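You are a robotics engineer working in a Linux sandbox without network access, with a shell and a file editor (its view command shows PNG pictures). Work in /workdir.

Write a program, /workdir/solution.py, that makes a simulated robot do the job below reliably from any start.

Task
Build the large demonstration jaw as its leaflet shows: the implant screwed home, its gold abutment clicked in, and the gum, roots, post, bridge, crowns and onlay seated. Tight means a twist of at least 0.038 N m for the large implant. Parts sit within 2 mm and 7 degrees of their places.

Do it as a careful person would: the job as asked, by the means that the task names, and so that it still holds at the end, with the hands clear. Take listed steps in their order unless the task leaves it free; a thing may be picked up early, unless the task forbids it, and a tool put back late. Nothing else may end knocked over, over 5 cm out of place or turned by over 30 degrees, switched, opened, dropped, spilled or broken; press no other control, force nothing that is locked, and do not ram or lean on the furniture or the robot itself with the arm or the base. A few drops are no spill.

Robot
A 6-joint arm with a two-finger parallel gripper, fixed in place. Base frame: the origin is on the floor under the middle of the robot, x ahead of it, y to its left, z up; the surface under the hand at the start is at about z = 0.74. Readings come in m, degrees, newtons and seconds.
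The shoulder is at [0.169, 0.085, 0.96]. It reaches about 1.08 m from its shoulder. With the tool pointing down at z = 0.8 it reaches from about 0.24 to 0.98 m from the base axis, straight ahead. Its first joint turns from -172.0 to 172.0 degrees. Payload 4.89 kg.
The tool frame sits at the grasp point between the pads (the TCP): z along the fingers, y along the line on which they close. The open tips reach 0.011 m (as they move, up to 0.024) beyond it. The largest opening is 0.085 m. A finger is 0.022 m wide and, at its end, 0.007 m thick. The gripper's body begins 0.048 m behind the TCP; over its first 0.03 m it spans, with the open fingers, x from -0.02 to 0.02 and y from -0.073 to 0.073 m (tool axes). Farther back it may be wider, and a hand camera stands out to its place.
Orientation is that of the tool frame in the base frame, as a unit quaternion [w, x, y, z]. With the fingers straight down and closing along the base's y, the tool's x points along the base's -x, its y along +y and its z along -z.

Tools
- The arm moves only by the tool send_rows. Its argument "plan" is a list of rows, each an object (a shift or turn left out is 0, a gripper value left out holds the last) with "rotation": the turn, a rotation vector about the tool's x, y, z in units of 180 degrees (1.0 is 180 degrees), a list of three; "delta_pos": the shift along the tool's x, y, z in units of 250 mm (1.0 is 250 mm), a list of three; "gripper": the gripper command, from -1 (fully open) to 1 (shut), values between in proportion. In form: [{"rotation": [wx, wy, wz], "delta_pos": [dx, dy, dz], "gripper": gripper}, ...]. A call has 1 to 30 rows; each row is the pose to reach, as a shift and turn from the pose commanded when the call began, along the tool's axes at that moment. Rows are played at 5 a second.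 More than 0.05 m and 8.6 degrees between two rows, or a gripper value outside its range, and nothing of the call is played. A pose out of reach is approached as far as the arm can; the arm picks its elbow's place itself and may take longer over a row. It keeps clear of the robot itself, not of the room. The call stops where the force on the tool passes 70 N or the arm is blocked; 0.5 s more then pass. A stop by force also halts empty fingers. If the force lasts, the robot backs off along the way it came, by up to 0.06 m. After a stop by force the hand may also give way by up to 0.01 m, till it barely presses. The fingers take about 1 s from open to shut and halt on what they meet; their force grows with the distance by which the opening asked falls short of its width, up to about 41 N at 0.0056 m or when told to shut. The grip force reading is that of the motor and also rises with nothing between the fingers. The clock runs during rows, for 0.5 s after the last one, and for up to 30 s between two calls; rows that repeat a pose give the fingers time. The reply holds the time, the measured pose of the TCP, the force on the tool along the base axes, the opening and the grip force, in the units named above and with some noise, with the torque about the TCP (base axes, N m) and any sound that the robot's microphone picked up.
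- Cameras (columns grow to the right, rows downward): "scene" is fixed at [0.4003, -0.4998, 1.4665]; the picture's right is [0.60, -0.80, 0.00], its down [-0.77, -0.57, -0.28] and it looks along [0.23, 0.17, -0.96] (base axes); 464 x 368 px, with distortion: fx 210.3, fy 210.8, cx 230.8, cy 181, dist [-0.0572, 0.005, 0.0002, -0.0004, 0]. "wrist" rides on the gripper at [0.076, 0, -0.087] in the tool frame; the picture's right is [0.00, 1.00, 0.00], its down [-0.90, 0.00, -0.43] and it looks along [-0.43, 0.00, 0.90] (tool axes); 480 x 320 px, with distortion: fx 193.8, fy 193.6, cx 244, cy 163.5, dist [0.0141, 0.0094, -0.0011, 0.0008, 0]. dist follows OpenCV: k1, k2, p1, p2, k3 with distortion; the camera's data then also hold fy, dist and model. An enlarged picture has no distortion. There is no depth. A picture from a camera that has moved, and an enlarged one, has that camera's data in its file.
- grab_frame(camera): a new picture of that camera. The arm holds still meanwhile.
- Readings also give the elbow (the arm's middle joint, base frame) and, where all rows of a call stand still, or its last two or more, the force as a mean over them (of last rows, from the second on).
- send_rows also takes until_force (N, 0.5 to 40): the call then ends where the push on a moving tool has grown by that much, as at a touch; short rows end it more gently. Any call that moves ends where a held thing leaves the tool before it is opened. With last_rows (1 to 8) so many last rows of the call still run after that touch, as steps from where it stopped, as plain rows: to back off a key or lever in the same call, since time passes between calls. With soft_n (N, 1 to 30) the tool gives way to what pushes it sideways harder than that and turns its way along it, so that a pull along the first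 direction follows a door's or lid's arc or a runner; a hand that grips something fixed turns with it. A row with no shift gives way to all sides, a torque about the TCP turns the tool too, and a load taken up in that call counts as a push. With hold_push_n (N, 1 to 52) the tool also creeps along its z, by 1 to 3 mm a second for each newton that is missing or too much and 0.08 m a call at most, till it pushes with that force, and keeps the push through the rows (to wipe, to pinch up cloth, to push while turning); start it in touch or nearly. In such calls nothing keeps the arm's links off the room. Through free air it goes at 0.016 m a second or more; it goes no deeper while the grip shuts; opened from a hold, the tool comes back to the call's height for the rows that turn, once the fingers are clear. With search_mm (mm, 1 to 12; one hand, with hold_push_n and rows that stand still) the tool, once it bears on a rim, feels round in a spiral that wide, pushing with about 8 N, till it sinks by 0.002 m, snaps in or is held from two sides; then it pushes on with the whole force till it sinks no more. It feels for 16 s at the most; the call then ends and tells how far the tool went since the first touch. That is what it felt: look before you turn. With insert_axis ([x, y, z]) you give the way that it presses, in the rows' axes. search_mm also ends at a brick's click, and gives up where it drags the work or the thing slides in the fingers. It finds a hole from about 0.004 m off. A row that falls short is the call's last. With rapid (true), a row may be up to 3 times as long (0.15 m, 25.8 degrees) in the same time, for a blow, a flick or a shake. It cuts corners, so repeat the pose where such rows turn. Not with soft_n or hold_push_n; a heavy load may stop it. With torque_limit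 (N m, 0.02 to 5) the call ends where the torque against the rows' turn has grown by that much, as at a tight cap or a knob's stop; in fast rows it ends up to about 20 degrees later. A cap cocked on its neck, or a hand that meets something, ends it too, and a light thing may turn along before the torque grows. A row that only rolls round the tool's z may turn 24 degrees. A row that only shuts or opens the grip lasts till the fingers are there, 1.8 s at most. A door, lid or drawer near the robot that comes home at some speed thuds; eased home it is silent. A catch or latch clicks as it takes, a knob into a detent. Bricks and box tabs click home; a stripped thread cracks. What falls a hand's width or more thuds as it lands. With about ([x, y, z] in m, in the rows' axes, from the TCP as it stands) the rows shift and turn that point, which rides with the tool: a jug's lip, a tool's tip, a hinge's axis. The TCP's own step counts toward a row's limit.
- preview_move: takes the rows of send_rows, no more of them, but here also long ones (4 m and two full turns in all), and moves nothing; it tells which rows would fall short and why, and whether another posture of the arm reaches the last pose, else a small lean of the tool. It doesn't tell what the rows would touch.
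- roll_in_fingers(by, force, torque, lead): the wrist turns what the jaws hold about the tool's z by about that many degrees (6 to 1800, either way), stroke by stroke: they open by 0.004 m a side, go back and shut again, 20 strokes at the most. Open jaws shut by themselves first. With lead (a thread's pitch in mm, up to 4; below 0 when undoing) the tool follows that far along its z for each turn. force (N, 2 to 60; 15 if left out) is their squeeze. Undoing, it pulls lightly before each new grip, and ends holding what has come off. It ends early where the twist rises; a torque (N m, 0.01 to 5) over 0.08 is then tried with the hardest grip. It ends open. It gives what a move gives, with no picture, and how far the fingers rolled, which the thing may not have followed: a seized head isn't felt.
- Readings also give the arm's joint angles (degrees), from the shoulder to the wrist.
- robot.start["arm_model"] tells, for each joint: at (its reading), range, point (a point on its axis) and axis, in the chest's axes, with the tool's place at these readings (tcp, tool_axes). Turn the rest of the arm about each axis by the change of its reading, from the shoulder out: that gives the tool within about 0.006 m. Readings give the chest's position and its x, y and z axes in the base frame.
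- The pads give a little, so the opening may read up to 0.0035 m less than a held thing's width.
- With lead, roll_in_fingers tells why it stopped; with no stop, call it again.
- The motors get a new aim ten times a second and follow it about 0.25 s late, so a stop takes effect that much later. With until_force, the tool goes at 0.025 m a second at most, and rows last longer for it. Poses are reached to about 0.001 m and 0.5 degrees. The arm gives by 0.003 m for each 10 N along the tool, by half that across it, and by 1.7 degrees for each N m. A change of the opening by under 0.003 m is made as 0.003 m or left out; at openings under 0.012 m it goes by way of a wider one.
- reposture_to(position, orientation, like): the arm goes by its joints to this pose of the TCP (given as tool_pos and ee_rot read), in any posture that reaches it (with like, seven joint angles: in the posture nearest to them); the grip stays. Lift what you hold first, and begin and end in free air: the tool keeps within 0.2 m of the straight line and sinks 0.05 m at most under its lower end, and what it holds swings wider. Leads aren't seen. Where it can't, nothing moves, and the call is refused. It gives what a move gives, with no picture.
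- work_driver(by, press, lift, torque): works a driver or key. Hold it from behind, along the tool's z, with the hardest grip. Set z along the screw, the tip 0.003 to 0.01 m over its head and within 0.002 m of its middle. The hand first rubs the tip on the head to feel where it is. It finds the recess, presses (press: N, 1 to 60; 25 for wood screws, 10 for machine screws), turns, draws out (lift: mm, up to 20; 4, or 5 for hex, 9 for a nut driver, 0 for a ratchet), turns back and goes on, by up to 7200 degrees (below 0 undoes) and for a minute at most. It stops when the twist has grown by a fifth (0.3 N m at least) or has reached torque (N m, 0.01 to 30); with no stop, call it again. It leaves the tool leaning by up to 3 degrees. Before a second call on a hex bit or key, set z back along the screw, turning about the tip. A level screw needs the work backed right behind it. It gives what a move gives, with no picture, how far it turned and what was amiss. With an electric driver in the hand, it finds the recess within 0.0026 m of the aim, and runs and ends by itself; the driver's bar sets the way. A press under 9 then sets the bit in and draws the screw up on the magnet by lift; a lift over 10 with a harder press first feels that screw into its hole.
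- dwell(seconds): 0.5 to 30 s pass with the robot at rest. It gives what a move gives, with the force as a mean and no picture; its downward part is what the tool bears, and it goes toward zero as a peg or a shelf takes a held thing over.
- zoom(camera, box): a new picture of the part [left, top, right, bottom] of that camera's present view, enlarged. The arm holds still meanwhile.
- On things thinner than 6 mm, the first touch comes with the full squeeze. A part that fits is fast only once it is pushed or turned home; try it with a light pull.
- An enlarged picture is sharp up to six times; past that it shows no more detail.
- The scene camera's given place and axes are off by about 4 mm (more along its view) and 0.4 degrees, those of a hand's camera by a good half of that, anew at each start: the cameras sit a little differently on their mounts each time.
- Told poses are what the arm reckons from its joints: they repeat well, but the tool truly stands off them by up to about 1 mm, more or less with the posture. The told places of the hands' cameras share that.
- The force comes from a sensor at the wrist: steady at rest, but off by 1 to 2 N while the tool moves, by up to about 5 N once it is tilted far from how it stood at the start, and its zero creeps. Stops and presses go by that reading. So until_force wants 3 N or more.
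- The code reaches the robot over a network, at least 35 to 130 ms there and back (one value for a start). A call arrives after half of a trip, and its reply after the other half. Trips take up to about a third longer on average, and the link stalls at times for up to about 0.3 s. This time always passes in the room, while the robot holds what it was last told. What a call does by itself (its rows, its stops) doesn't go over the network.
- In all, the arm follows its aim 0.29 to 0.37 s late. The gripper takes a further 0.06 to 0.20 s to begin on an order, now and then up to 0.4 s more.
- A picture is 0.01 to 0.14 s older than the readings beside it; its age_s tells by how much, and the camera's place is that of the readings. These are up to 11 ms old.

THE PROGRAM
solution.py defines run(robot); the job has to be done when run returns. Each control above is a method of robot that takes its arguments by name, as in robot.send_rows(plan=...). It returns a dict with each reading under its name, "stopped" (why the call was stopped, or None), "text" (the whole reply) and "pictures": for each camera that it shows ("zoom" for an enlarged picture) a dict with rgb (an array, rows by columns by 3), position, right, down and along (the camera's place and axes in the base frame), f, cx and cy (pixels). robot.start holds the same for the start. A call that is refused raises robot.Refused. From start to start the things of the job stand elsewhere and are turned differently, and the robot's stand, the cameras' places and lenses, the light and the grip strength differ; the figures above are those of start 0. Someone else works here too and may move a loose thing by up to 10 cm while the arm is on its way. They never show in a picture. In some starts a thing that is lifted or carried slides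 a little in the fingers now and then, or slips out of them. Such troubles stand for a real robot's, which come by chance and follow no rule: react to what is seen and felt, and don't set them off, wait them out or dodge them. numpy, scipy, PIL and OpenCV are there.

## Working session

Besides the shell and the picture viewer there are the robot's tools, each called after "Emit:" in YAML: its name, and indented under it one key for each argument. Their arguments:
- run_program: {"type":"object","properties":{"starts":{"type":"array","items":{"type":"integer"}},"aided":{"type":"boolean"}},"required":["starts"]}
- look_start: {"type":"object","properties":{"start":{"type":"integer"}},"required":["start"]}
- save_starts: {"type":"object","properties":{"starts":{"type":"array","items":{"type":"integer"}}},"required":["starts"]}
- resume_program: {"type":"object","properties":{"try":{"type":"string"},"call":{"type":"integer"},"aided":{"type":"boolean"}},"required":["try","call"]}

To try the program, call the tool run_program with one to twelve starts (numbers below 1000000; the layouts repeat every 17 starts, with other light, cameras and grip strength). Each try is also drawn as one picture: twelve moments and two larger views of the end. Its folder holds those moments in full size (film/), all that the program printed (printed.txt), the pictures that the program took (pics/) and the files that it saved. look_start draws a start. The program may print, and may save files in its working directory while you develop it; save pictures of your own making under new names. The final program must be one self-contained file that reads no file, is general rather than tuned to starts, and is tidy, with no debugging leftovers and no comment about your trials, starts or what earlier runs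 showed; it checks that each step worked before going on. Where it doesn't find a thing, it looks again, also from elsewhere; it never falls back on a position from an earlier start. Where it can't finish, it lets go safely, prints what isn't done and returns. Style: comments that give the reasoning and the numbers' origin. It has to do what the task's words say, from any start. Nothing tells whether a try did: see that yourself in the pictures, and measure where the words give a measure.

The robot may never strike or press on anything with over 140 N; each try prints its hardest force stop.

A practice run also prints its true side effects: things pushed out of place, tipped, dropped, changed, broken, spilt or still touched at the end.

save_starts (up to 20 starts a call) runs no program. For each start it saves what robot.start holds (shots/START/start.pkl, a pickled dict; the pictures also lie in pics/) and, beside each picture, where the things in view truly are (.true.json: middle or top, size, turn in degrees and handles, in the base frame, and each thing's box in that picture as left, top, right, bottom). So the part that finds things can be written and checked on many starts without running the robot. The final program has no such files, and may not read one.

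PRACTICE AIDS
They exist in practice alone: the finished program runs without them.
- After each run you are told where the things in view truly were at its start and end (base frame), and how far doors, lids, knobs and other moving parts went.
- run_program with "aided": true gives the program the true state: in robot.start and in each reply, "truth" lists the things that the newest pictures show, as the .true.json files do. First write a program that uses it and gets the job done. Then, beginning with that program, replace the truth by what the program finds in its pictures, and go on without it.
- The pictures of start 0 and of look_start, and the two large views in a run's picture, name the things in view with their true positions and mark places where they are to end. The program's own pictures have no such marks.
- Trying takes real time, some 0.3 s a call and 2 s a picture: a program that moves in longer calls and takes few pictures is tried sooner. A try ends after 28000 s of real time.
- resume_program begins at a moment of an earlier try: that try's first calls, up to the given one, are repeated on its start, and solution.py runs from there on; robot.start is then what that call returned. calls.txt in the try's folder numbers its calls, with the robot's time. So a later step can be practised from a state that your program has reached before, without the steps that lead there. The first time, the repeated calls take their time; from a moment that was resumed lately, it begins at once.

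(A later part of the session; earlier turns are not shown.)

```bash
cd /workdir/dev; cat find.py arm.py parts.py table.py
```

```text
def find_bar(shape, views, centre, span, cell=2 * MM):
    """Likely poses of the block, the rack or the gum within the span around a point of the table, best first.
    The pictures are redrawn as from straight above at the level of its upper face, where that face has its
    true form, and that form is tried at every place and heading."""
    level = shape.points[-1, 2]  # the last points are a rim's
    steps = np.arange(-span, span, cell)
    grid = centre + np.dstack([*np.meshgrid(steps, steps), np.full((len(steps),) * 2, level)])
    edges, seen = 0, 0
    for view in views:
        pixels = view.project(grid)[0]
        valid = view.inside(pixels, 4)
        if valid.sum() > 500:
            size = view.f * cell / (view.eye[2] - centre[2])
            picture = sample(cv2.GaussianBlur(view.rgb, (0, 0), 0.4 * size), np.clip(pixels, 0, view.size - 1))
            edges, seen = edges + directions(edge_tensor(picture, valid), 0.5) * valid[..., None], seen + valid
    if not np.any(seen):
        return []
    edges = cv2.split((edges / np.maximum(seen, 1)[..., None]).astype(np.float32))
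    above = View({"rgb": np.zeros((3000, 3000, 0)), "f": 1e5, "cx": 1500, "cy": 1500}, frame([0, 0, 15], rot(EX, 180)))
    points, _, normals = outline(shape, np.eye(4), above, count=500)
    top = np.abs(points[:, 2] - level) < 1.5 * MM
    points, normals = points[top, :2] @ [1, 1j], normals[top] @ [1, -1j]
    half, peaks = int(shape.radius / cell) + 2, []
    for heading in np.arange(0, 2 * np.pi, 2.5 * cell / shape.radius):
        turn = np.exp(1j * heading)
        stencil = np.zeros((2 * half + 1,) * 2, complex)
        at = np.round(points * turn / cell)
        np.add.at(stencil, (at.imag.astype(int) + half, at.real.astype(int) + half), (normals * turn) ** 2 / len(points))
        score = sum(cv2.filter2D(edge, -1, part.astype(np.float32), borderType=cv2.BORDER_CONSTANT)
                    for edge, part in zip(edges, (stencil.real, stencil.imag)))
        row, column = np.unravel_index(score.argmax(), score.shape)
        peaks.append((score.max(), frame(grid[row, column] - UP * level, rot(UP, np.degrees(heading)))))
    return distinct(peaks, shape, 4)


def search(part, rests, spot, views, others, spread=RESTING, best=3, reach=0.02):
    """The best (support, pose) of a part that lies in one of these ways with its middle within reach of the spot.
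    Its outline is tried at every heading and place, and the best few are fitted."""
    shape, steps = part.shape, np.linspace(-reach, reach, 19)
    shifts = np.dstack([*np.meshgrid(steps, steps), np.zeros((19, 19))]).reshape(-1, 1, 3)
    scored = []
    for rest in rests:
        span = 360 / (part.twins if abs(rest[2, 2]) > 0.99 else 1)
        for heading in np.arange(0, span, min(20, np.degrees(0.008 / shape.radius))):
            pose, total, count = frame(spot, rot(UP, heading)) @ rest, 0, 0
            for view in views:
                local, _, normals = outline(shape, pose, view, others, 50)
                pixels, depth = view.project(place(pose, local) + shifts)
                if len(local):
                    edges = sample(view.directions(round(1.2 * MM * view.f / depth.mean() * 2) / 2), pixels)
                    wanted = (normals @ [1, 1j]) ** 2
                    total, count = total + edges[..., 0] @ wanted.real + edges[..., 1] @ wanted.imag, count + len(local)
            if count:
                scored.append((total.max() / max(count, 20 * len(views)), shifted(pose, shifts[total.argmax(), 0])))
    poses = [fit(shape, pose, views, others, spread, count=80) for _, pose in distinct(scored, shape, best)]
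    return max(((support(shape, pose, views, others, 0.6), pose) for pose in poses), key=first, default=(0, None))


def facing(views, point, count=4):
    """The views that show this point best: large, and not at the picture's rim."""
    views = [view for view in views if view.inside(view.project(point)[0], 12)]
    return sorted(views, key=lambda view: np.linalg.norm(view.eye - point) / view.f)[:count]


def distinct(scored, shape, count):
    """The best of these (score, pose) that differ by over 8 mm somewhere on the shape."""
    kept = []
    for score, pose in sorted(scored, key=lambda entry: -entry[0]):
        if len(kept) < count and all(distance(shape, pose, other) > 0.008 for _, other in kept):
            kept.append((score, pose))
    return kept


def distance(shape, a, b):
    return np.linalg.norm(place(a - b, shape.points), axis=1).max()


class Trouble(Exception):
    """A step did not work; the message says which."""


DOWN = np.diag([-1.0, 1.0, -1.0])  # fingers straight down, closing along the base's y
OPEN = 0.085
BALL = np.array([rot(UP, turn) @ rot(EY, slope) @ EX for turn in range(0, 360, 30) for slope in (0, 25, 50, 75)])


def tip_reach(opening):
    """How far the fingertips stand beyond the TCP: they swing on 57 mm links, from 11 mm when open to 24."""
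    return np.sqrt(0.05715 ** 2 - (opening / 2 - 0.00587) ** 2) - 0.03285


def outward(point):
    return unit(point * [1, 1, 0])


class Arm:
    """Motion and kinematics. Rows count from the commanded pose, which isn't told, so it is tracked as aim."""

    def __init__(self, robot):
        self.robot = robot
        start, model = robot.start, robot.start["arm_model"]
        self.joints = [i for i, axis in enumerate(model["axis"]) if any(axis)]
        chest = frame(start["chest position"], np.array(start["chest axes"]).T)
        self.rest, self.limits = np.array(model["at"])[self.joints], np.array(model["range"])[self.joints]
        self.pivots = place(chest, np.array(model["point"])[self.joints])
        self.axes = np.array([unit(chest[:3, :3] @ model["axis"][i]) for i in self.joints])
        self.tool = chest @ frame(model["tcp"], Rotation.from_matrix(np.array(model["tool_axes"]).T).as_matrix())
        self.read(start)
        self.aim = self.pose

    def read(self, reply):
        w, x, y, z = reply["ee_rot"]
        self.pose = frame(reply["tool_pos"], Rotation.from_quat([x, y, z, w]).as_matrix())
        self.angles = np.array(reply["joint angles"])[self.joints]
        self.force = np.array(reply.get("mean force", reply["ft_force"]))
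        self.opening, self.reply = reply["grip_width"], reply
        return reply

    def forward(self, angles):
        """The tool's pose, and a point on each joint's axis and that axis."""
        turns = Rotation.from_rotvec(self.axes * np.radians(angles - self.rest)[:, None]).as_matrix()
        T, pivots, axes = np.eye(4), [], []
        for turn, pivot, axis in zip(turns, self.pivots, self.axes):
            pivots.append(place(T, pivot))
            axes.append(T[:3, :3] @ axis)
            T = T @ frame(pivot - turn @ pivot, turn)
        return T @ self.tool, np.array(pivots), np.array(axes)

    def solve(self, T, near=None):
        """Joint angles for a tool pose in the elbow-up posture, or None. The elbow stays 12 degrees from
        straight, the wrist 20 from its singularity and the last joint 6 from its stops."""
        if near is None:
            bearing = np.degrees(np.arctan2(T[1, 3] - self.pivots[0, 1], T[0, 3] - self.pivots[0, 0]))
            near = [bearing - 12, 35, 85, 120, 90, wrap(bearing - 12 - yaw_of(T[:3, :3] @ DOWN))]
        q = np.array(near, float)
        for _ in range(30):
            now, pivots, axes = self.forward(q)
            error = np.r_[T[:3, 3] - now[:3, 3], 0.3 * Rotation.from_matrix(T[:3, :3] @ now[:3, :3].T).as_rotvec()]
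            if np.linalg.norm(error) < 3e-4:
                q[5] = wrap(q[5])
                inside = np.all((q > self.limits[:, 0] + 6) & (q < self.limits[:, 1] - 6))
                return q if inside and 20 < q[4] < 160 else None
            J = np.vstack([np.cross(axes, now[:3, 3] - pivots).T, 0.3 * axes.T])
            step = np.degrees(np.linalg.solve(J.T @ J + 1e-4 * np.eye(6), J.T @ error))
            q += step * min(1, 25 / np.abs(step).max())
            q[2] = max(q[2], 12)
        return None

    def links(self, angles):
        """Points around the wrist and the end of the forearm, taken as balls of 65 mm radius. The forearm lies
        to one side along the axis of the fourth joint."""
        _, pivots, axes = self.forward(angles)
        along = unit(pivots[2] - pivots[3])
        centres = [pivots[4]] + [pivots[3] + side * axes[3] + back * along for side in (-0.1, 0, 0.1) for back in (0, 0.1)]
        return (np.array(centres)[:, None] + 0.065 * BALL).reshape(-1, 3)

    def play(self, poses, opening=None, **options):
        """Send these tool poses as rows, 30 to a call. Returns why it stopped, or None."""
        for first in range(0, len(poses), 30):
            batch, plan = poses[first:first + 30], []
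            for pose in batch:
                step = inv(self.aim) @ pose
                plan.append({"delta_pos": (step[:3, 3] / 0.25).tolist(),
                             "rotation": (Rotation.from_matrix(step[:3, :3]).as_rotvec() / np.pi).tolist()})
                if opening is not None:
                    plan[-1]["gripper"] = float(np.clip(1 - 2 * opening / OPEN, -1, 1))
            before = self.force
            reply = self.read(self.robot.send_rows(plan=plan, **options))
            if reply["stopped"] or "hold_push_n" in options:
                self.aim = self.pose
                return reply["stopped"]
            # The arm lands anywhere within about 0.6 mm and 0.35 degrees of its aim, so a reading
            # corrects the aim only in part, and not at all while a load bends the arm.
            self.aim = batch[-1]
            if max(np.linalg.norm(self.force), np.linalg.norm(before)) < 4:
                if np.linalg.norm((self.pose - self.aim)[:3, 3]) > 0.006:
                    self.aim = self.pose
                    return "it fell short"
                self.aim = between(self.aim, self.pose, 0.25)
        return None

    def line(self, T, step=0.04, rest=0, opening=None, **options):
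        """Straight to T in rows of at most this step, then as many rows at rest."""
        count = max(np.linalg.norm(T[:3, 3] - self.aim[:3, 3]) / step, angle_of(inv(self.aim) @ T) / 8, 1)
        count = int(np.ceil(count))
        return self.play([between(self.aim, T, k / count) for k in range(1, count + 1)] + [T] * rest, opening, **options)

    def crossing(self, T, level):
        """Poses from over the tool to over T, at this level or higher. The tool turns as it would on a move by
        joints, which keeps the last joint within its stops, and is drawn in where it would be out of reach."""
        goal = self.solve(T)
        if goal is None:
            raise Trouble("a pose is out of reach")
        start, end = [np.r_[pose[:2, 3], max(pose[2, 3], level)] for pose in (self.aim, T)]
        count = int(np.ceil(max(np.linalg.norm(end - start) / 0.04, np.abs(goal - self.angles).max() / 7, 1)))
        poses = []
        for share in np.linspace(0, 1, count + 1):
            angles = self.angles + (goal - self.angles) * share
            R = {0: self.aim, 1: T}.get(share, self.forward(angles)[0])[:3, :3]
            pose = frame(start + (end - start) * share, R)
            drawn = (shifted(pose, -by * outward(pose[:3, 3])) for by in np.arange(0, 0.1, 0.01))
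            poses.append(next((near for near in drawn if self.solve(near, angles) is not None), pose))
        return poses

    def follow(self, corners, opening=None):
        """Through free air by these poses, in rows within the limit of 0.05 m and 8.6 degrees."""
        poses = []
        for a, b in zip([self.aim] + corners, corners):
            count = int(np.ceil(max(np.linalg.norm(b[:3, 3] - a[:3, 3]) / 0.045, angle_of(inv(a) @ b) / 8.3) - 1e-3))
            poses += [between(a, b, k / count) for k in range(1, count + 1)]
        stopped = self.play(poses + corners[-1:], opening)
        if stopped:
            raise Trouble(f"the arm was stopped on its way ({stopped})")

    def feel(self, T, force=4):
        """Slowly straight to T. Returns whether something is in the way. The force reads a few newtons off while the
        tool moves, so a stop over 3.5 mm from the end counts only if a second go gets no farther."""
        stop = None
        while self.line(T, step=0.004, rest=1, until_force=force):
            here = self.pose[:3, 3]
            if np.linalg.norm(here - T[:3, 3]) < 0.0035 or (stop is not None and np.linalg.norm(here - stop) < 0.0007):
                return True
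            stop = here
        return False

    def relax(self):
        """Take the load off: the arm gives by 0.3 mm a newton, so its aim may lie far from where it is."""
        for _ in range(3):
            if np.linalg.norm(self.force) > 3:
                self.line(shifted(self.aim, self.force * [0.5, 0.5, 1] * 0.0003), rest=2)
        if np.linalg.norm(self.force) < 4:
            self.aim = self.pose

    def set_opening(self, opening):
        self.play([self.aim] * 3, opening)


class Part:
    """A piece of the kit. seat and home: its foot's x and z (mm) on the block and in the rack. grip: the height
    on it (mm) that the pads close on, and by how much the tips reach past that. twins: in how many turns about
    its axis it looks the same. catch: how far (mm) over its seat it comes to bear on a thread or a snap.
    slot: where in the rack it can be stood up, if not at home; it may be let go there from so high (drop, mm)
    and so far from upright (slant, degrees)."""

    def __init__(self, name, shape, seat=None, grip=None, twins=1, catch=0, home=None, slot=None, drop=0, slant=0):
        self.name, self.shape, self.twins = name, shape, twins
        self.catch, self.drop, self.slant = catch * MM, drop * MM, slant
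        self.seat, self.home, self.slot = [frame([at[0] * MM, 0, at[1] * MM]) if at else None
                                           for at in (seat, home, drop and (slot or home))]
        self.pose, self.guessed, self.not_at, self.bumps = None, False, [], 0
        self.brought, self.fast, self.seated = False, not catch, False
        if grip:
            self.grip, self.depth = np.array(grip) * MM

    @property
    def body(self):
        return self.shape, self.pose

    @property
    def middle(self):
        return place(self.pose, self.shape.middle)

    @cached_property
    def rests(self):
        """Upright, then every other way of lying that looks different, the likeliest first."""
        fallen = [self.shape.settled(tumble[:3, :3]) for tumble in self.tumbles]
        rests = [np.eye(4)]
        for R in sorted(fallen, key=lambda R: -sum(R[2] @ other[2] > 0.98 for other in fallen)):
            if all(angle_between(R[2], twin[2, :3]) > 25 for rest in rests for twin in self.twins_of(rest)):
                rests.append(frame(R=R))
        return [self.shape.grounded(rest[:3, :3]) for rest in rests]

    @cached_property
    def leanings(self):
        """Lying with one end up on something low, such as the gum."""
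        return [self.shape.grounded(rot(np.cross(rest[:3, 2], UP), pitch) @ rest[:3, :3])
                for rest in self.rests[1:4] if abs(rest[2, 2]) < 0.3 and self.shape.high[2] > 0.04 for pitch in (-14, 14, 24)]

    @cached_property
    def tumbles(self):
        """Every way up, 30 degrees apart, as it may have fallen against something."""
        return [self.shape.grounded(rot(EY, tilt) @ rot(UP, roll))
                for tilt in range(30, 181, 30) for roll in range(0, 360 // self.twins, 30)]

    def like(self, pose, other):
        """Of the poses that look the same as this one, the nearest to the other."""
        if self.twins == ROUND:
            z = pose[:3, 2]
            y = unit(np.cross(z, other[:3, 0]))
            return frame(pose[:3, 3], np.c_[np.cross(y, z), y, z]) if y.any() else pose
        return min(self.twins_of(pose), key=lambda T: angle_of(inv(T) @ other))

    def twins_of(self, pose, least=1):
        count = max(self.twins, least)
        return [pose @ frame(R=rot(UP, 360 * k / count)) for k in range(count)]

    def lose(self):
        """It isn't here. If a survey took something else for it, the next is not to do so again."""
        self.not_at, self.pose = self.not_at + [self.middle] if self.guessed else self.not_at, None

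    def off(self, pose):
        """How far the part is from this pose: the shift of its middle along the pose's axes, and the angle."""
        step = inv(pose) @ self.like(self.pose, pose)
        return place(step, self.shape.middle) - self.shape.middle, angle_of(step)

    def near(self, pose):
        """Whether it stands in or on this seat or slot, though perhaps not home or the wrong way round."""
        shift = self.off(pose)[0]
        return np.hypot(*shift[:2]) < 0.004 and shift[2] < 0.01 and self.pose[2, 2] > 0.98


ROUND = 24


def kit():
    """The parts in the order of the leaflet. The abutment's peg is short, so it is stood up in the implant's wide
    hole, where its flange rights it."""
    return [Part("implant", IMPLANT, (-45.9, 24), (36, 5), ROUND, catch=5.6, home=(-23.5, 7.9), drop=14),
            Part("gum", GUM, (0, 52), (4.5, 3.3)),
            Part("canine root", CANINE, (-70, 21), (41, 5), 2, home=(-70.5, 5), drop=16),
            Part("premolar root", PREMOLAR, (-22.1, 21), (42, 5), 2, home=(117.5, 5), drop=16),
            Part("molar root", MOLAR, (35.5, 21), (42, 5), 2, home=(-164.5, 5), drop=16),
            Part("drilled molar", DRILLED, (68.9, 21), (55, 6), home=(23.5, 5), drop=16),
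            Part("post", POST, (-70, 54), (19, 4), 2, home=(-117.5, 23), drop=9),
            Part("abutment", ABUTMENT, (-45.9, 59.9), (15, 4), ROUND, catch=5.5, home=(70.5, 28.4),
                 slot=(-23.5, 27.6), drop=4, slant=28),
            Part("bridge", BRIDGE, (9.2, 67), (12, 8)),
            Part("pointed crown", POINTED, (-70, 67.4), (7, 4.5)),
            Part("implant crown", IMPLANT_CROWN, (-45.9, 67.4), (12, 8)),
            Part("onlay", ONLAY, (68.9, 73), (12, 2.8), home=(164.5, 28.4))]


def hand_boxes(grip, opening):
    """Boxes (x from, to, y from, to, z from, to; m) that hold one half of the hand while it closes from this
    opening to that grip: pad, its backing, knuckle, body, base, wrist and camera."""
    inner, outer, tip = grip / 2 / MM, opening / 2 / MM, tip_reach(grip) / MM
    return MM * np.array([[-11, 11, inner, outer + 7.5, tip - 38, tip],
                          [-8, 8, inner + 2, outer + 14, tip - 40, tip - 6],
                          [-20, 20, inner + 2, outer + 31, tip - 62, tip - 36],
                          [-20, 20, 0, max(66, outer + 31), -100, -48],
                          [-42, 42, 0, 45, -250, -70],
                          [35, 102, 0, 26, -125, -70]])


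@lru_cache(None)
def hand_shape(opening_mm):
    """What the hand hides from its camera, a little larger than it is."""
    solids = []
    for x0, x1, y0, y1, z0, z1 in hand_boxes(opening_mm * MM, opening_mm * MM)[:4] / MM:
        for side in (1, -1):
            solids.append([ring(z, x1 + 0.7, (y1 - y0) / 2 + 1, 0.1) + [0, side * (y0 + y1) / 2, 0] for z in (z0, z1 + 0.7)])
    return Shape(solids)


@lru_cache(None)
def hand_cloud(grip_mm, opening_mm):
    """Points on the faces of the hand's boxes: 3 mm apart on the fingers, 8 mm on the rest."""
    points = []
    for number, box in enumerate(hand_boxes(grip_mm * MM, opening_mm * MM)):
        ends = box.reshape(3, 2)
        steps = [np.linspace(a, b, int((b - a) / (0.003 if number < 2 else 0.008)) + 2) for a, b in ends]
        grid = np.stack(np.meshgrid(*steps), -1).reshape(-1, 3)
        points.append(grid[np.isclose(grid[..., None], ends).any((1, 2))])
    return np.vstack([np.vstack(points) * [1, side, 1] for side in (1, -1)])


class Table:
    """A height map of the table around the block. It holds what is no piece of the kit; those are drawn in from
    their shapes when needed."""
    CELL, CELLS = 0.002, 620

    def __init__(self, views, block):
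        """Where a camera sees the bare table, all along that ray is free. The table is known by its tint, the
        commonest around the block."""
        self.views, self.middle, self.level = views, block[:3, 3], block[2, 3]
        self.corner = block[:3, 3] - np.array([1, 1, 0]) * self.CELL * self.CELLS / 2
        middle = slice(self.CELLS // 2 - 100, self.CELLS // 2 + 100)
        tints = np.vstack([self.redraw(view, view.tint)[middle, middle].reshape(-1, 2) for view in views])
        tint = np.median(tints[tints.any(1)], 0)
        self.masks = [plain(view, tint) for view in views]
        self.bare = self.seen_free(0)
        self.card = sum(self.redraw(view, np.uint8(view.tint[..., 0] - tint[0] < -0.8)) for view in views) > 0

        # The top is the hull of the bare cells, and goes on behind the farthest ones. Around it is free air.
        seen, away = np.argwhere(self.bare)[:, ::-1], away_from_robot(block)[:2, 1]
        depth = (seen - self.CELLS / 2) @ away * self.CELL
        far = seen[depth >= min(0.15, depth.max())]
        top, behind = np.zeros((2, self.CELLS, self.CELLS), np.uint8)
        cv2.fillConvexPoly(top, cv2.convexHull(seen), 1)
        cv2.fillConvexPoly(behind, cv2.convexHull(np.vstack([far, far + (away * self.CELLS).astype(int)])), 1)
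        self.top = cv2.erode(top, disc(3)) > 0
        taken = (self.top | (cv2.erode(behind, disc(6)) > 0)) & ~self.bare
        self.heights = np.zeros(taken.shape, np.float32)
        for height in np.r_[0:0.1:0.005, 0.1:0.28:0.01]:
            taken &= ~self.seen_free(height)
            self.heights[taken] = height + 0.005
        # What wasn't seen free is no higher than the label feeder (75 mm), or than the leaflet, which leans back.
        self.heights = np.minimum(self.heights, np.maximum(0.08, 0.02 + 2.5 * self.distances(self.bare)))
        # The feeder's label juts out over bare table at that height. It shows by hiding the table from all sides.
        sure = cv2.erode(np.uint8(self.bare), disc(2))
        hiding = sum(self.redraw(view, cv2.warpPerspective(sure, self.to_pixels(view), tuple(view.size)), 0.075)
                     for view in views)
        jutting = np.uint8(self.bare & (hiding > 0) & ~self.seen_free(0.075))
        self.heights[cv2.dilate(cv2.erode(jutting, disc(4)), disc(6)) > 0] = 0.08

    def cells(self, points):
        index = np.clip(np.round((points[..., :2] - self.corner[:2]) / self.CELL), 0, self.CELLS - 1).astype(int)
        return index[..., 1], index[..., 0]

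    def to_pixels(self, view, height=0.0):
        """The homography from the cells, at this height, into the view."""
        K = np.array([[view.f, 0, view.centre[0]], [0, view.f, view.centre[1]], [0, 0, 1]])
        return K @ view.R.T @ np.c_[self.CELL * EX, self.CELL * EY, self.corner + height * UP - view.eye]

    def redraw(self, view, image, height=0.0):
        """What the view's image shows at this height over each cell."""
        return cv2.warpPerspective(image, self.to_pixels(view, height), (self.CELLS,) * 2,
                                   flags=cv2.INTER_NEAREST | cv2.WARP_INVERSE_MAP)

    def seen_free(self, height):
        return sum(self.redraw(view, mask, height) for view, mask in zip(self.views, self.masks)) > 0

    def distances(self, cells):
        """For each cell, how far the nearest of these is."""
        return cv2.distanceTransform(np.uint8(~cells), cv2.DIST_L2, 5) * self.CELL

    def drawn(self, bodies):
        heights = np.zeros_like(self.heights)
        for shape, pose in bodies:
            points = place(pose, shape.cloud)
            np.maximum.at(heights, self.cells(points), points[:, 2] - self.level)
        return cv2.morphologyEx(heights, cv2.MORPH_CLOSE, disc(1))

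    def floor(self, bodies, margin=0):
        """The level of all that stands on the table, these bodies too, widened by so many cells."""
        return self.level + cv2.dilate(np.maximum(self.heights, self.drawn(bodies)), disc(margin))

    def gap(self, floor, points):
        """How far these points could sink before one meets that floor."""
        return (points[:, 2] - floor[self.cells(points)]).min()

    def large(self, bodies):
        """The cells of other things that are over 60 mm wide, as no loose part is."""
        clear = (self.heights == 0) | (self.distances(self.drawn(bodies) > 0) < 0.012)
        return self.distances(self.distances(clear) > 0.03) < 0.036

    def forget(self, bodies):
        """Take these bodies, with the halo that their edges leave, out of the map."""
        self.heights[(self.distances(self.drawn(bodies) > 0) < 0.014) & ~self.large(bodies)] = 0

    def spots(self, bodies):
        """Where small things stand that aren't among these bodies, the nearest to the block first. Each view votes on what
        is 12 mm over a cell. Steep views count most, since a crown's side can have just the table's colour."""
        odd, votes = 0, 1e-3
        for view, mask in zip(self.views, self.masks):
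            rays = view.rays(np.dstack(np.meshgrid(*map(np.arange, view.size))))
            weight = np.float32((rays[..., 2] ** 2 / (rays ** 2).sum(-1)) ** 3)
            for shape, pose in bodies:
                hull = cv2.convexHull(view.project(place(pose, shape.points))[0].astype(np.int32))
                cv2.polylines(cv2.fillConvexPoly(weight, hull, 0), [hull], True, 0, 9)
            odd = odd + self.redraw(view, weight * (1 - cv2.morphologyEx(mask, cv2.MORPH_OPEN, disc(6))), 0.012)
            votes = votes + self.redraw(view, weight, 0.012)
        odd = (cv2.GaussianBlur(odd / votes, (0, 0), 1) > 0.62) & self.top & ~self.large(bodies)
        spots = self.peaks(self.distances(~odd), 0.005, 0.012)
        return sorted(spots, key=lambda spot: np.linalg.norm(spot - self.middle))[:20]

    def peaks(self, size, least, gap):
        """The table's points where a map of distances peaks, the highest first, each outside the others' circles."""
        size, points = size.copy(), []
        while size.max() > least:
            row, column = np.unravel_index(size.argmax(), size.shape)
            points.append(self.corner + self.CELL * np.array([column, row, 0]))
            cv2.circle(size, (int(column), int(row)), int((size.max() + gap) / self.CELL), 0, -1)
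        return points


def plain(view, tint):
    """The pixels that show the table of this tint, as large patches without an edge, or the flat blue card on it."""
    yellow, green = cv2.split(view.tint - tint)
    like = (yellow > -0.07) & (yellow < 0.12) & (np.abs(green) < 0.05)
    smooth = cv2.GaussianBlur(view.tensor[..., 2], (0, 0), 1) < 4 ** 2
    card = cv2.dilate(cv2.erode(np.uint8(yellow < -0.8), disc(2)), disc(10))
    # Opening the mask shuts the gaps in faint outlines.
    mask = cv2.morphologyEx(np.uint8(like & smooth) | card, cv2.MORPH_OPEN, disc(3))
    _, labels, stats, _ = cv2.connectedComponentsWithStats(mask, connectivity=4)
    return mask * (stats[labels, cv2.CC_STAT_AREA] > 2000)


def disc(radius):
    steps = np.arange(-radius, radius + 1)
    return np.uint8(np.hypot(*np.meshgrid(steps, steps)) <= radius + 0.45)


def away_from_robot(block):
    """The block's frame, turned round if need be so that its y points away from the robot."""
    return block if block[:2, 1] @ block[:2, 3] > 0 else block @ frame(R=rot(UP, 180))
```

```bash
cd /workdir/dev; cat bench.py
```

```text
TABLE = 0.74  # the task's rough height of the table, until a touch has measured it


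class Bench:
    """What is known of the things on the table: how it is found out, and how the hand moves among them."""

    def __init__(self, robot):
        self.robot, self.arm = robot, Arm(robot)
        self.eye = Eye(robot, self.arm)
        self.parts, self.block, self.rack = kit(), Part("block", BLOCK), Part("rack", RACK)
        self.gum = self.parts[1]
        self.table, self.sweeps = None, 0
        self.held = self.grip = None  # the part in the hand, and its pose in the tool frame

    def bodies(self, but=None):
        """All that is known to stand on the table."""
        return [part.body for part in [self.block, self.rack] + self.parts
                if part.pose is not None and part is not but and part is not self.held]

    def screens(self, but=None):
        """What may hide things from the camera. The loose gum is low and full of holes, so it doesn't count."""
        bodies = [body for body in self.bodies(but) if self.gum.seated or body[0] is not GUM]
        return bodies + [(part.shape, self.arm.pose @ self.grip) for part in [self.held] if part not in (None, but)]

    def looks(self, part):
        """The part's shape; for the block, together with what sits in it."""
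        inside = [other for other in self.parts if other.seated and part is self.block]
        return part.shape.joined([(other.shape, inv(part.pose) @ other.pose) for other in inside]) if inside else part.shape

    def missing(self):
        return [part for part in self.parts if part.pose is None and part is not self.gum]

    def seat_of(self, part):
        return self.block.pose @ part.seat

    def holes(self, part):
        """Where in the rack the part may stand."""
        return [self.rack.pose @ hole for hole in (part.home, part.slot) if hole is not None and self.rack.pose is not None]

    def move_block(self, pose):
        for part in self.parts:
            if part.seated:
                part.pose = pose @ inv(self.block.pose) @ part.pose
        self.block.pose = pose

    # Moving

    def ceiling(self):
        """The level to stay over in free air: 20 mm beside and 12 mm over everything, and everywhere over the
        tallest loose part (59 mm), since one may have been put anywhere."""
        return np.maximum(self.table.floor(self.bodies(), 10), self.table.level + 0.06) + 0.012

    def lift_needed(self, T, ceiling, opening=None):
        """By how much the hand at T lies under the ceiling, with what it holds, which may swing by 30 degrees."""
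        if opening is None:
            opening = self.arm.opening
        points = hand_cloud(*[5 * round(opening / MM / 5)] * 2)[::3]
        if self.held:
            points = np.vstack([points] + [place(self.swung(turn), self.held.shape.points) for turn in (-30, 0, 30)])
        return max(0.0, -self.table.gap(ceiling, place(T, points)))

    def swung(self, degrees):
        """The grip after the part has turned so far about the line between the pads, 4 mm from their tips."""
        return twist(np.r_[0, 0, 0, EY * np.radians(degrees)], UP * (tip_reach(self.arm.opening) - 0.004)) @ self.grip

    def go(self, T, opening=None):
        """To T, crossing at the lowest free level. With no map yet, that is over the leaflet (265 mm)."""
        if self.table is None:
            crossing = self.arm.crossing(T, TABLE + 0.3)
        else:
            ceiling, level = self.ceiling(), 0.0
            for _ in range(5):
                crossing = self.arm.crossing(T, level)
                lifts = [max(self.lift_needed(pose, ceiling, width) for width in (None, opening)) for pose in crossing]
                if max(lifts) < MM:
                    break
                level = max(pose[2, 3] + lift for pose, lift in zip(crossing, lifts) if lift > 0) + MM
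        # The fingers stay as they are until they have risen clear.
        if opening is not None and crossing[0][2, 3] > self.arm.aim[2, 3] + 0.01:
            self.arm.follow(crossing[:1])
        self.arm.follow(crossing + [T], opening)

    def over(self, T, opening=None):
        """The pose in free air over T, drawn in towards the robot if it is out of reach."""
        raised = shifted(T, UP * max(0.02, self.lift_needed(T, self.ceiling(), opening)))
        poses = (shifted(raised, -by * outward(T[:3, 3])) for by in np.arange(0, 0.05, 0.005))
        return next((pose for pose in poses if self.arm.solve(pose) is not None), raised)

    def rise(self):
        self.arm.follow([self.over(self.arm.aim)])

    def stand(self, point, offset, R):
        """Go to a free pose that has the point at about this offset in the tool frame, or a little farther, with
        the tool turned as near to R as the arm's reach allows. Returns whether there is one."""
        ceiling = None if self.table is None else self.ceiling()
        for lean, turn in product(range(0, 37, 6), (0, 25, -25)):
            Q = rot(np.cross(outward(point), UP), lean) @ rot(UP, turn) @ R
            T = frame(point - Q @ offset, Q)
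            lift = max(0, TABLE + 0.29 - T[2, 3]) if ceiling is None else self.lift_needed(T, ceiling, OPEN)
            T = shifted(T, UP * lift)
            angles = self.arm.solve(T)
            if angles is not None and lift < 0.1 and (ceiling is None or self.table.gap(ceiling, self.arm.links(angles)) > 0):
                self.go(T, OPEN)
                return True
        return False

    # Looking over the whole table

    def sweep(self, block):
        """Pictures from 0.39 m up, of all the table within 0.3 m of the block and on to beyond the label feeder.
        Each is of a half of the rows that the fingers leave free. Later sweeps look from 50 mm to one side
        or another, so that what was hidden or faint may show."""
        aside = rot(UP, 110 * self.sweeps) @ EX * (0.05 if self.sweeps else 0)
        block, views = shifted(away_from_robot(block), aside), []
        self.sweeps += 1
        R = block[:3, :3] @ rot(UP, 90) @ DOWN
        width, rows = self.eye.whole.size[0], self.eye.whole.size[1] / 2
        for row, y in enumerate((-0.2, -0.04, 0.12)):
            for x in (-0.44, -0.22, 0, 0.22)[::-1 if row % 2 else 1]:
                if self.stand(place(block, [x, y, 0]), np.array([0.076, 0, 0.3]), R):
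                    views += [self.eye.take([left, 6, left + width / 2, rows + 6]) for left in (4, width / 2)]
        return views

    def guesses(self):
        """Where the scene camera suggests that the block is: the best are where the rack and the gum are near."""
        size = self.robot.start["pictures"]["scene"]["rgb"].shape
        scene = View(self.robot.zoom(camera="scene", box=[0, 0, size[1], size[0]])["pictures"]["zoom"])
        centre = scene.on_level(scene.size / 2, TABLE)
        blocks, *others = [find_bar(shape, [scene], centre, 0.8, 3 * MM) for shape in (BLOCK, RACK, GUM)]
        scored = [(score + sum(max([s for s, T in found if np.linalg.norm((T - pose)[:3, 3]) < 0.25], default=0)
                               for found in others), pose) for score, pose in blocks]
        return [pose for _, pose in sorted(scored, key=first, reverse=True) if np.linalg.norm(pose[:2, 3]) < 0.95]

    def find_block(self):
        """Returns the pictures of a sweep that showed the block."""
        tried = []
        for turn in (40, -80, None):
            for guess in self.guesses():
                if all(np.linalg.norm(guess[:3, 3] - point) > 0.2 for point in tried):
                    tried.append(guess[:3, 3])
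                    views = self.sweep(guess)
                    if self.locate(self.block, views, guess[:3, 3], (10, 10, 8, 0.01, 0.01, 5)):
                        return views
            if turn:  # the arm may have hidden it
                self.go(frame(R=rot(UP, turn)) @ self.arm.aim)
        raise Trouble("the block was not found")

    def locate(self, bar, views, centre, spread=(10, 10, 0.01, 0.01, 0.01, 5)):
        """Find the block, the rack or the gum in a sweep's pictures, around this point and at its level."""
        shape, others = self.looks(bar), [body for body in self.bodies(bar) if bar is not self.block]
        scored = []
        for _, pose in find_bar(bar.shape, views, centre, 0.36):
            near = facing(views, pose[:3, 3], 6)
            for turn in (0, 180):
                T = fit(shape, pose @ frame(R=rot(UP, turn)), near, others, spread, (6, 4) + REACHES)
                scored.append((support(shape, T, near, others, 0.8), T))
        score, pose = max(scored, key=first, default=(0, None))
        if score < (0.4 if bar is self.gum else 0.25):
            return False
        if bar is self.block:
            self.move_block(pose)
        bar.pose = pose
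        return True

    def calibrate(self, sweep):
        """The camera sits some mm off its told place. Views of the block from three sides and two distances show
        by how much, all but its height, which would pass for the table's: a light touch on the block gives that."""
        views, R = facing(sweep, self.block.middle), self.block.pose[:3, :3]
        for turn, side in ((0, 0.03), (90, 0.076), (90, 0), (180, 0.03)):
            if self.stand(self.block.pose[:3, 3], np.array([side, 0, 0.14]), R @ rot(UP, turn) @ DOWN):
                views.append(self.eye.take_of(*self.block.body, 0.015))
        pose = fit(*self.block.body, views, (), (10, 10, 8, 0.01, 0.01, 10), (6, 4, 3), count=300)
        self.block.pose, self.eye.mount = fit(BLOCK, pose, views, (), LEVEL, (6, 4) + REACHES, mount=np.eye(4), count=300)
        if min(support(*self.block.body, [view]) for view in views) < 0.25:
            raise Trouble("the block has moved")
        # There is no socket at x = 6 mm, under the bridge's middle tooth.
        pose = self.block.pose
        top = frame(place(pose, [0.006, 0, 0.052 + tip_reach(0)]), self.arm.aim[:3, :3])
        self.go(shifted(top, UP * 0.03), 0)
        touched = self.arm.feel(shifted(top, -UP * 0.015), 3)
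        pose = shifted(pose, UP * (self.arm.pose[2, 3] - top[2, 3]))
        self.arm.follow([shifted(top, UP * 0.06)])
        self.glance(self.block)
        if not touched:
            raise Trouble("the block's top was not felt")
        self.block.pose, self.eye.mount = fit(BLOCK, pose, views, (), LEVEL, (6, 4) + REACHES, mount=np.eye(4), count=300)
        for view in sweep:
            view.set_mount(self.eye.mount)

    def survey(self):
        """Find everything afresh."""
        if self.table is None:
            views = self.find_block()
            self.table = Table(views, self.block.pose)
            self.table.forget([self.block.body])
            try:
                self.calibrate(views)
            except Trouble:
                self.table = None
                raise
        else:
            views = self.sweep(self.block.pose)
            if not self.locate(self.block, views, self.block.pose[:3, 3]):
                raise Trouble("the block was not found")
        for part in self.parts:
            if not part.seated:
                part.pose = None
        self.rack.pose, centre = None, self.block.pose[:3, 3]
        self.locate(self.rack, views, centre)
        # Off the table, the gum can only be on the block or across the rack.
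        if not self.gum.seated and not self.locate(self.gum, views, centre):
            any(self.locate(self.gum, views, centre + UP * height, (10, 10, 15, 15, 15, 10)) for height in (0.055, 0.036, 0.02))
        self.table = Table(views, self.block.pose)
        self.find_parts(views)
        self.table.forget(self.bodies())

    def find_parts(self, views):
        """First the likely places, then, for what is still missing, every way of lying at ever more places."""
        def at(spots, rests, height=0.0):
            return [(*search(part, rests(part), spot + UP * height, facing(views, spot + UP * 0.015), self.screens()), part)
                    for spot in spots for part in self.missing()]

        homes = [(part, hole) for part in self.missing() for hole in self.holes(part)]
        homes += [(part, shifted(self.seat_of(part), UP * rise)) for part in self.missing() if part.brought
                  for rise in {0, part.catch}]
        found = []
        for part, pose in homes:
            near = facing(views, pose[:3, 3])
            pose = fit(part.shape, pose, near, self.screens(), (2, 2, 1.5, 2, 2, 3))
            found.append((support(part.shape, pose, near, self.screens(), 0.6), pose, part))
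        self.assign(found, 0.4)
        # All stand upright as a rule, but the implant, which can't stand on its tip.
        found += at(self.table.spots(self.bodies()), lambda part: [part.rests[part is self.parts[0]]])
        self.assign(found, 0.45)
        if self.missing():
            found += at(self.table.spots(self.bodies()), lambda part: part.rests[1:] + part.leanings)
            self.assign(found, 0.45)
        for bar in (self.gum, self.rack, self.block):
            if self.missing() and bar.pose is not None:
                low, high = bar.shape.low, bar.shape.high
                spots = place(bar.pose, [[x, y, 0] for x in np.arange(low[0] + 0.01, high[0], 0.035) for y in (-0.018, 0.018)])
                found += at(spots, lambda part: part.rests, bar.shape.points[-1, 2])
                if bar is self.gum:
                    found += at(spots, lambda part: part.leanings)
                self.assign(found, 0.45)
        self.assign(found, 0.3)

    def assign(self, found, least):
        """Give the parts the best of these (support, pose, part) that don't overlap. The surest goes first: the one
        that matches far better there than anywhere else, and is large, since a small part can match a piece of a
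        large one."""
        while True:
            taken = [place(part.pose, part.shape.cloud) for part in self.parts
                     if part.pose is not None and part is not self.gum]
            choices = []
            for part in self.missing():
                free = [(score, pose) for score, pose, whose in found if whose is part and score > 0 and all(
                    np.linalg.norm(points - place(pose, part.shape.middle), axis=-1).min() > 0.01
                    for points in taken + part.not_at)]
                score, pose = max(free, key=first, default=(0, None))
                if score >= least:
                    elsewhere = max([0.3] + [other for other, T in free
                                             if np.linalg.norm(place(T - pose, part.shape.middle)) > 0.015])
                    choices.append(((2 * score - elsewhere) * part.shape.radius ** 0.5, pose, part))
            if not choices:
                return
            _, pose, part = max(choices, key=first)
            part.pose, part.guessed = pose, True

    # Looking closely

    def close_views(self, part, offsets=((0.076, 0), (0.04, 0.09), (-0.03, 0))):
        """Pictures from straight above, from its side and from its end."""
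        end = part.pose[:3, 0] if abs(part.pose[2, 2]) > 0.7 else part.pose[:3, 2]
        heading = np.degrees(np.arctan2(end[1], end[0]))
        choices = [rot(UP, heading + turn) @ DOWN for turn in (0, 180)]
        R, views = min(choices, key=lambda R: angle_of(R.T @ self.arm.aim[:3, :3])), []
        for x, y in offsets:
            if any(self.stand(part.middle, np.array([x, y, 0.06]), Q) for Q in (R, rot(UP, 180) @ R)):
                views.append(self.eye.take_of(*part.body, 0.012))
        return views

    def inspect(self, part):
        """Measure a part's pose from near by. Those that aren't quite the same both ways round are tried both ways.
        One that lies, or matches poorly, is searched for every way up within 20 mm: it may have rolled or toppled."""
        views, others = self.close_views(part), self.screens(part)

        def measured(pose):
            poses = [pose] + [pose @ twist(np.r_[0, 0, 0, 0, 0, np.pi], part.shape.middle)] * (part.twins == 1)
            return [refit(part.shape, T, views, others, {RESTING: 0, FREE: 0.05}, reaches=(4,) + REACHES) for T in poses]

        found = measured(part.pose)
        score, pose = max(found, key=first)
        if score < 0.58 or pose[2, 2] < 0.95:
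            spot = np.r_[part.middle[:2], max(place(part.pose, part.shape.points)[:, 2].min(), self.table.level)]
            ways = [part.shape.grounded(part.pose[:3, :3])]
            for rests in [ways] if part is self.gum else [ways + part.rests + part.leanings, part.tumbles]:
                score, pose = search(part, rests, spot, views, others, FREE, 8)
                found += measured(pose) if score else []
        score, pose = max(found, key=first)
        # Where the part is, over 0.5 of its outline matches as a rule; elsewhere under 0.4.
        if score < 0.42:
            part.lose()
            raise Trouble(f"the {part.name} is not where it was thought to be")
        part.pose, part.guessed = part.like(pose, part.pose), part.guessed and score < 0.58

    def sight(self, part):
        """Where the part is, as seen from where the hand is; it is an error if it has left its place."""
        shape, views, others = self.looks(part), [self.eye.take_of(*part.body)], self.screens(part)
        if len(outline(shape, part.pose, views[0], others)[0]) < 40:
            return part.pose
        score, pose = refit(shape, part.pose, views, others, {(1, 1, 0.01, 0.01, 0.01, 2): 0})
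        if score < 0.25:
            raise Trouble(f"the {part.name} has moved")
        return pose

    def glance(self, part):
        """A last look before the hand goes down. From here the camera's errors are much those of the hand."""
        if part is self.block:
            self.move_block(self.sight(part))
        else:
            part.pose = self.sight(part)
```

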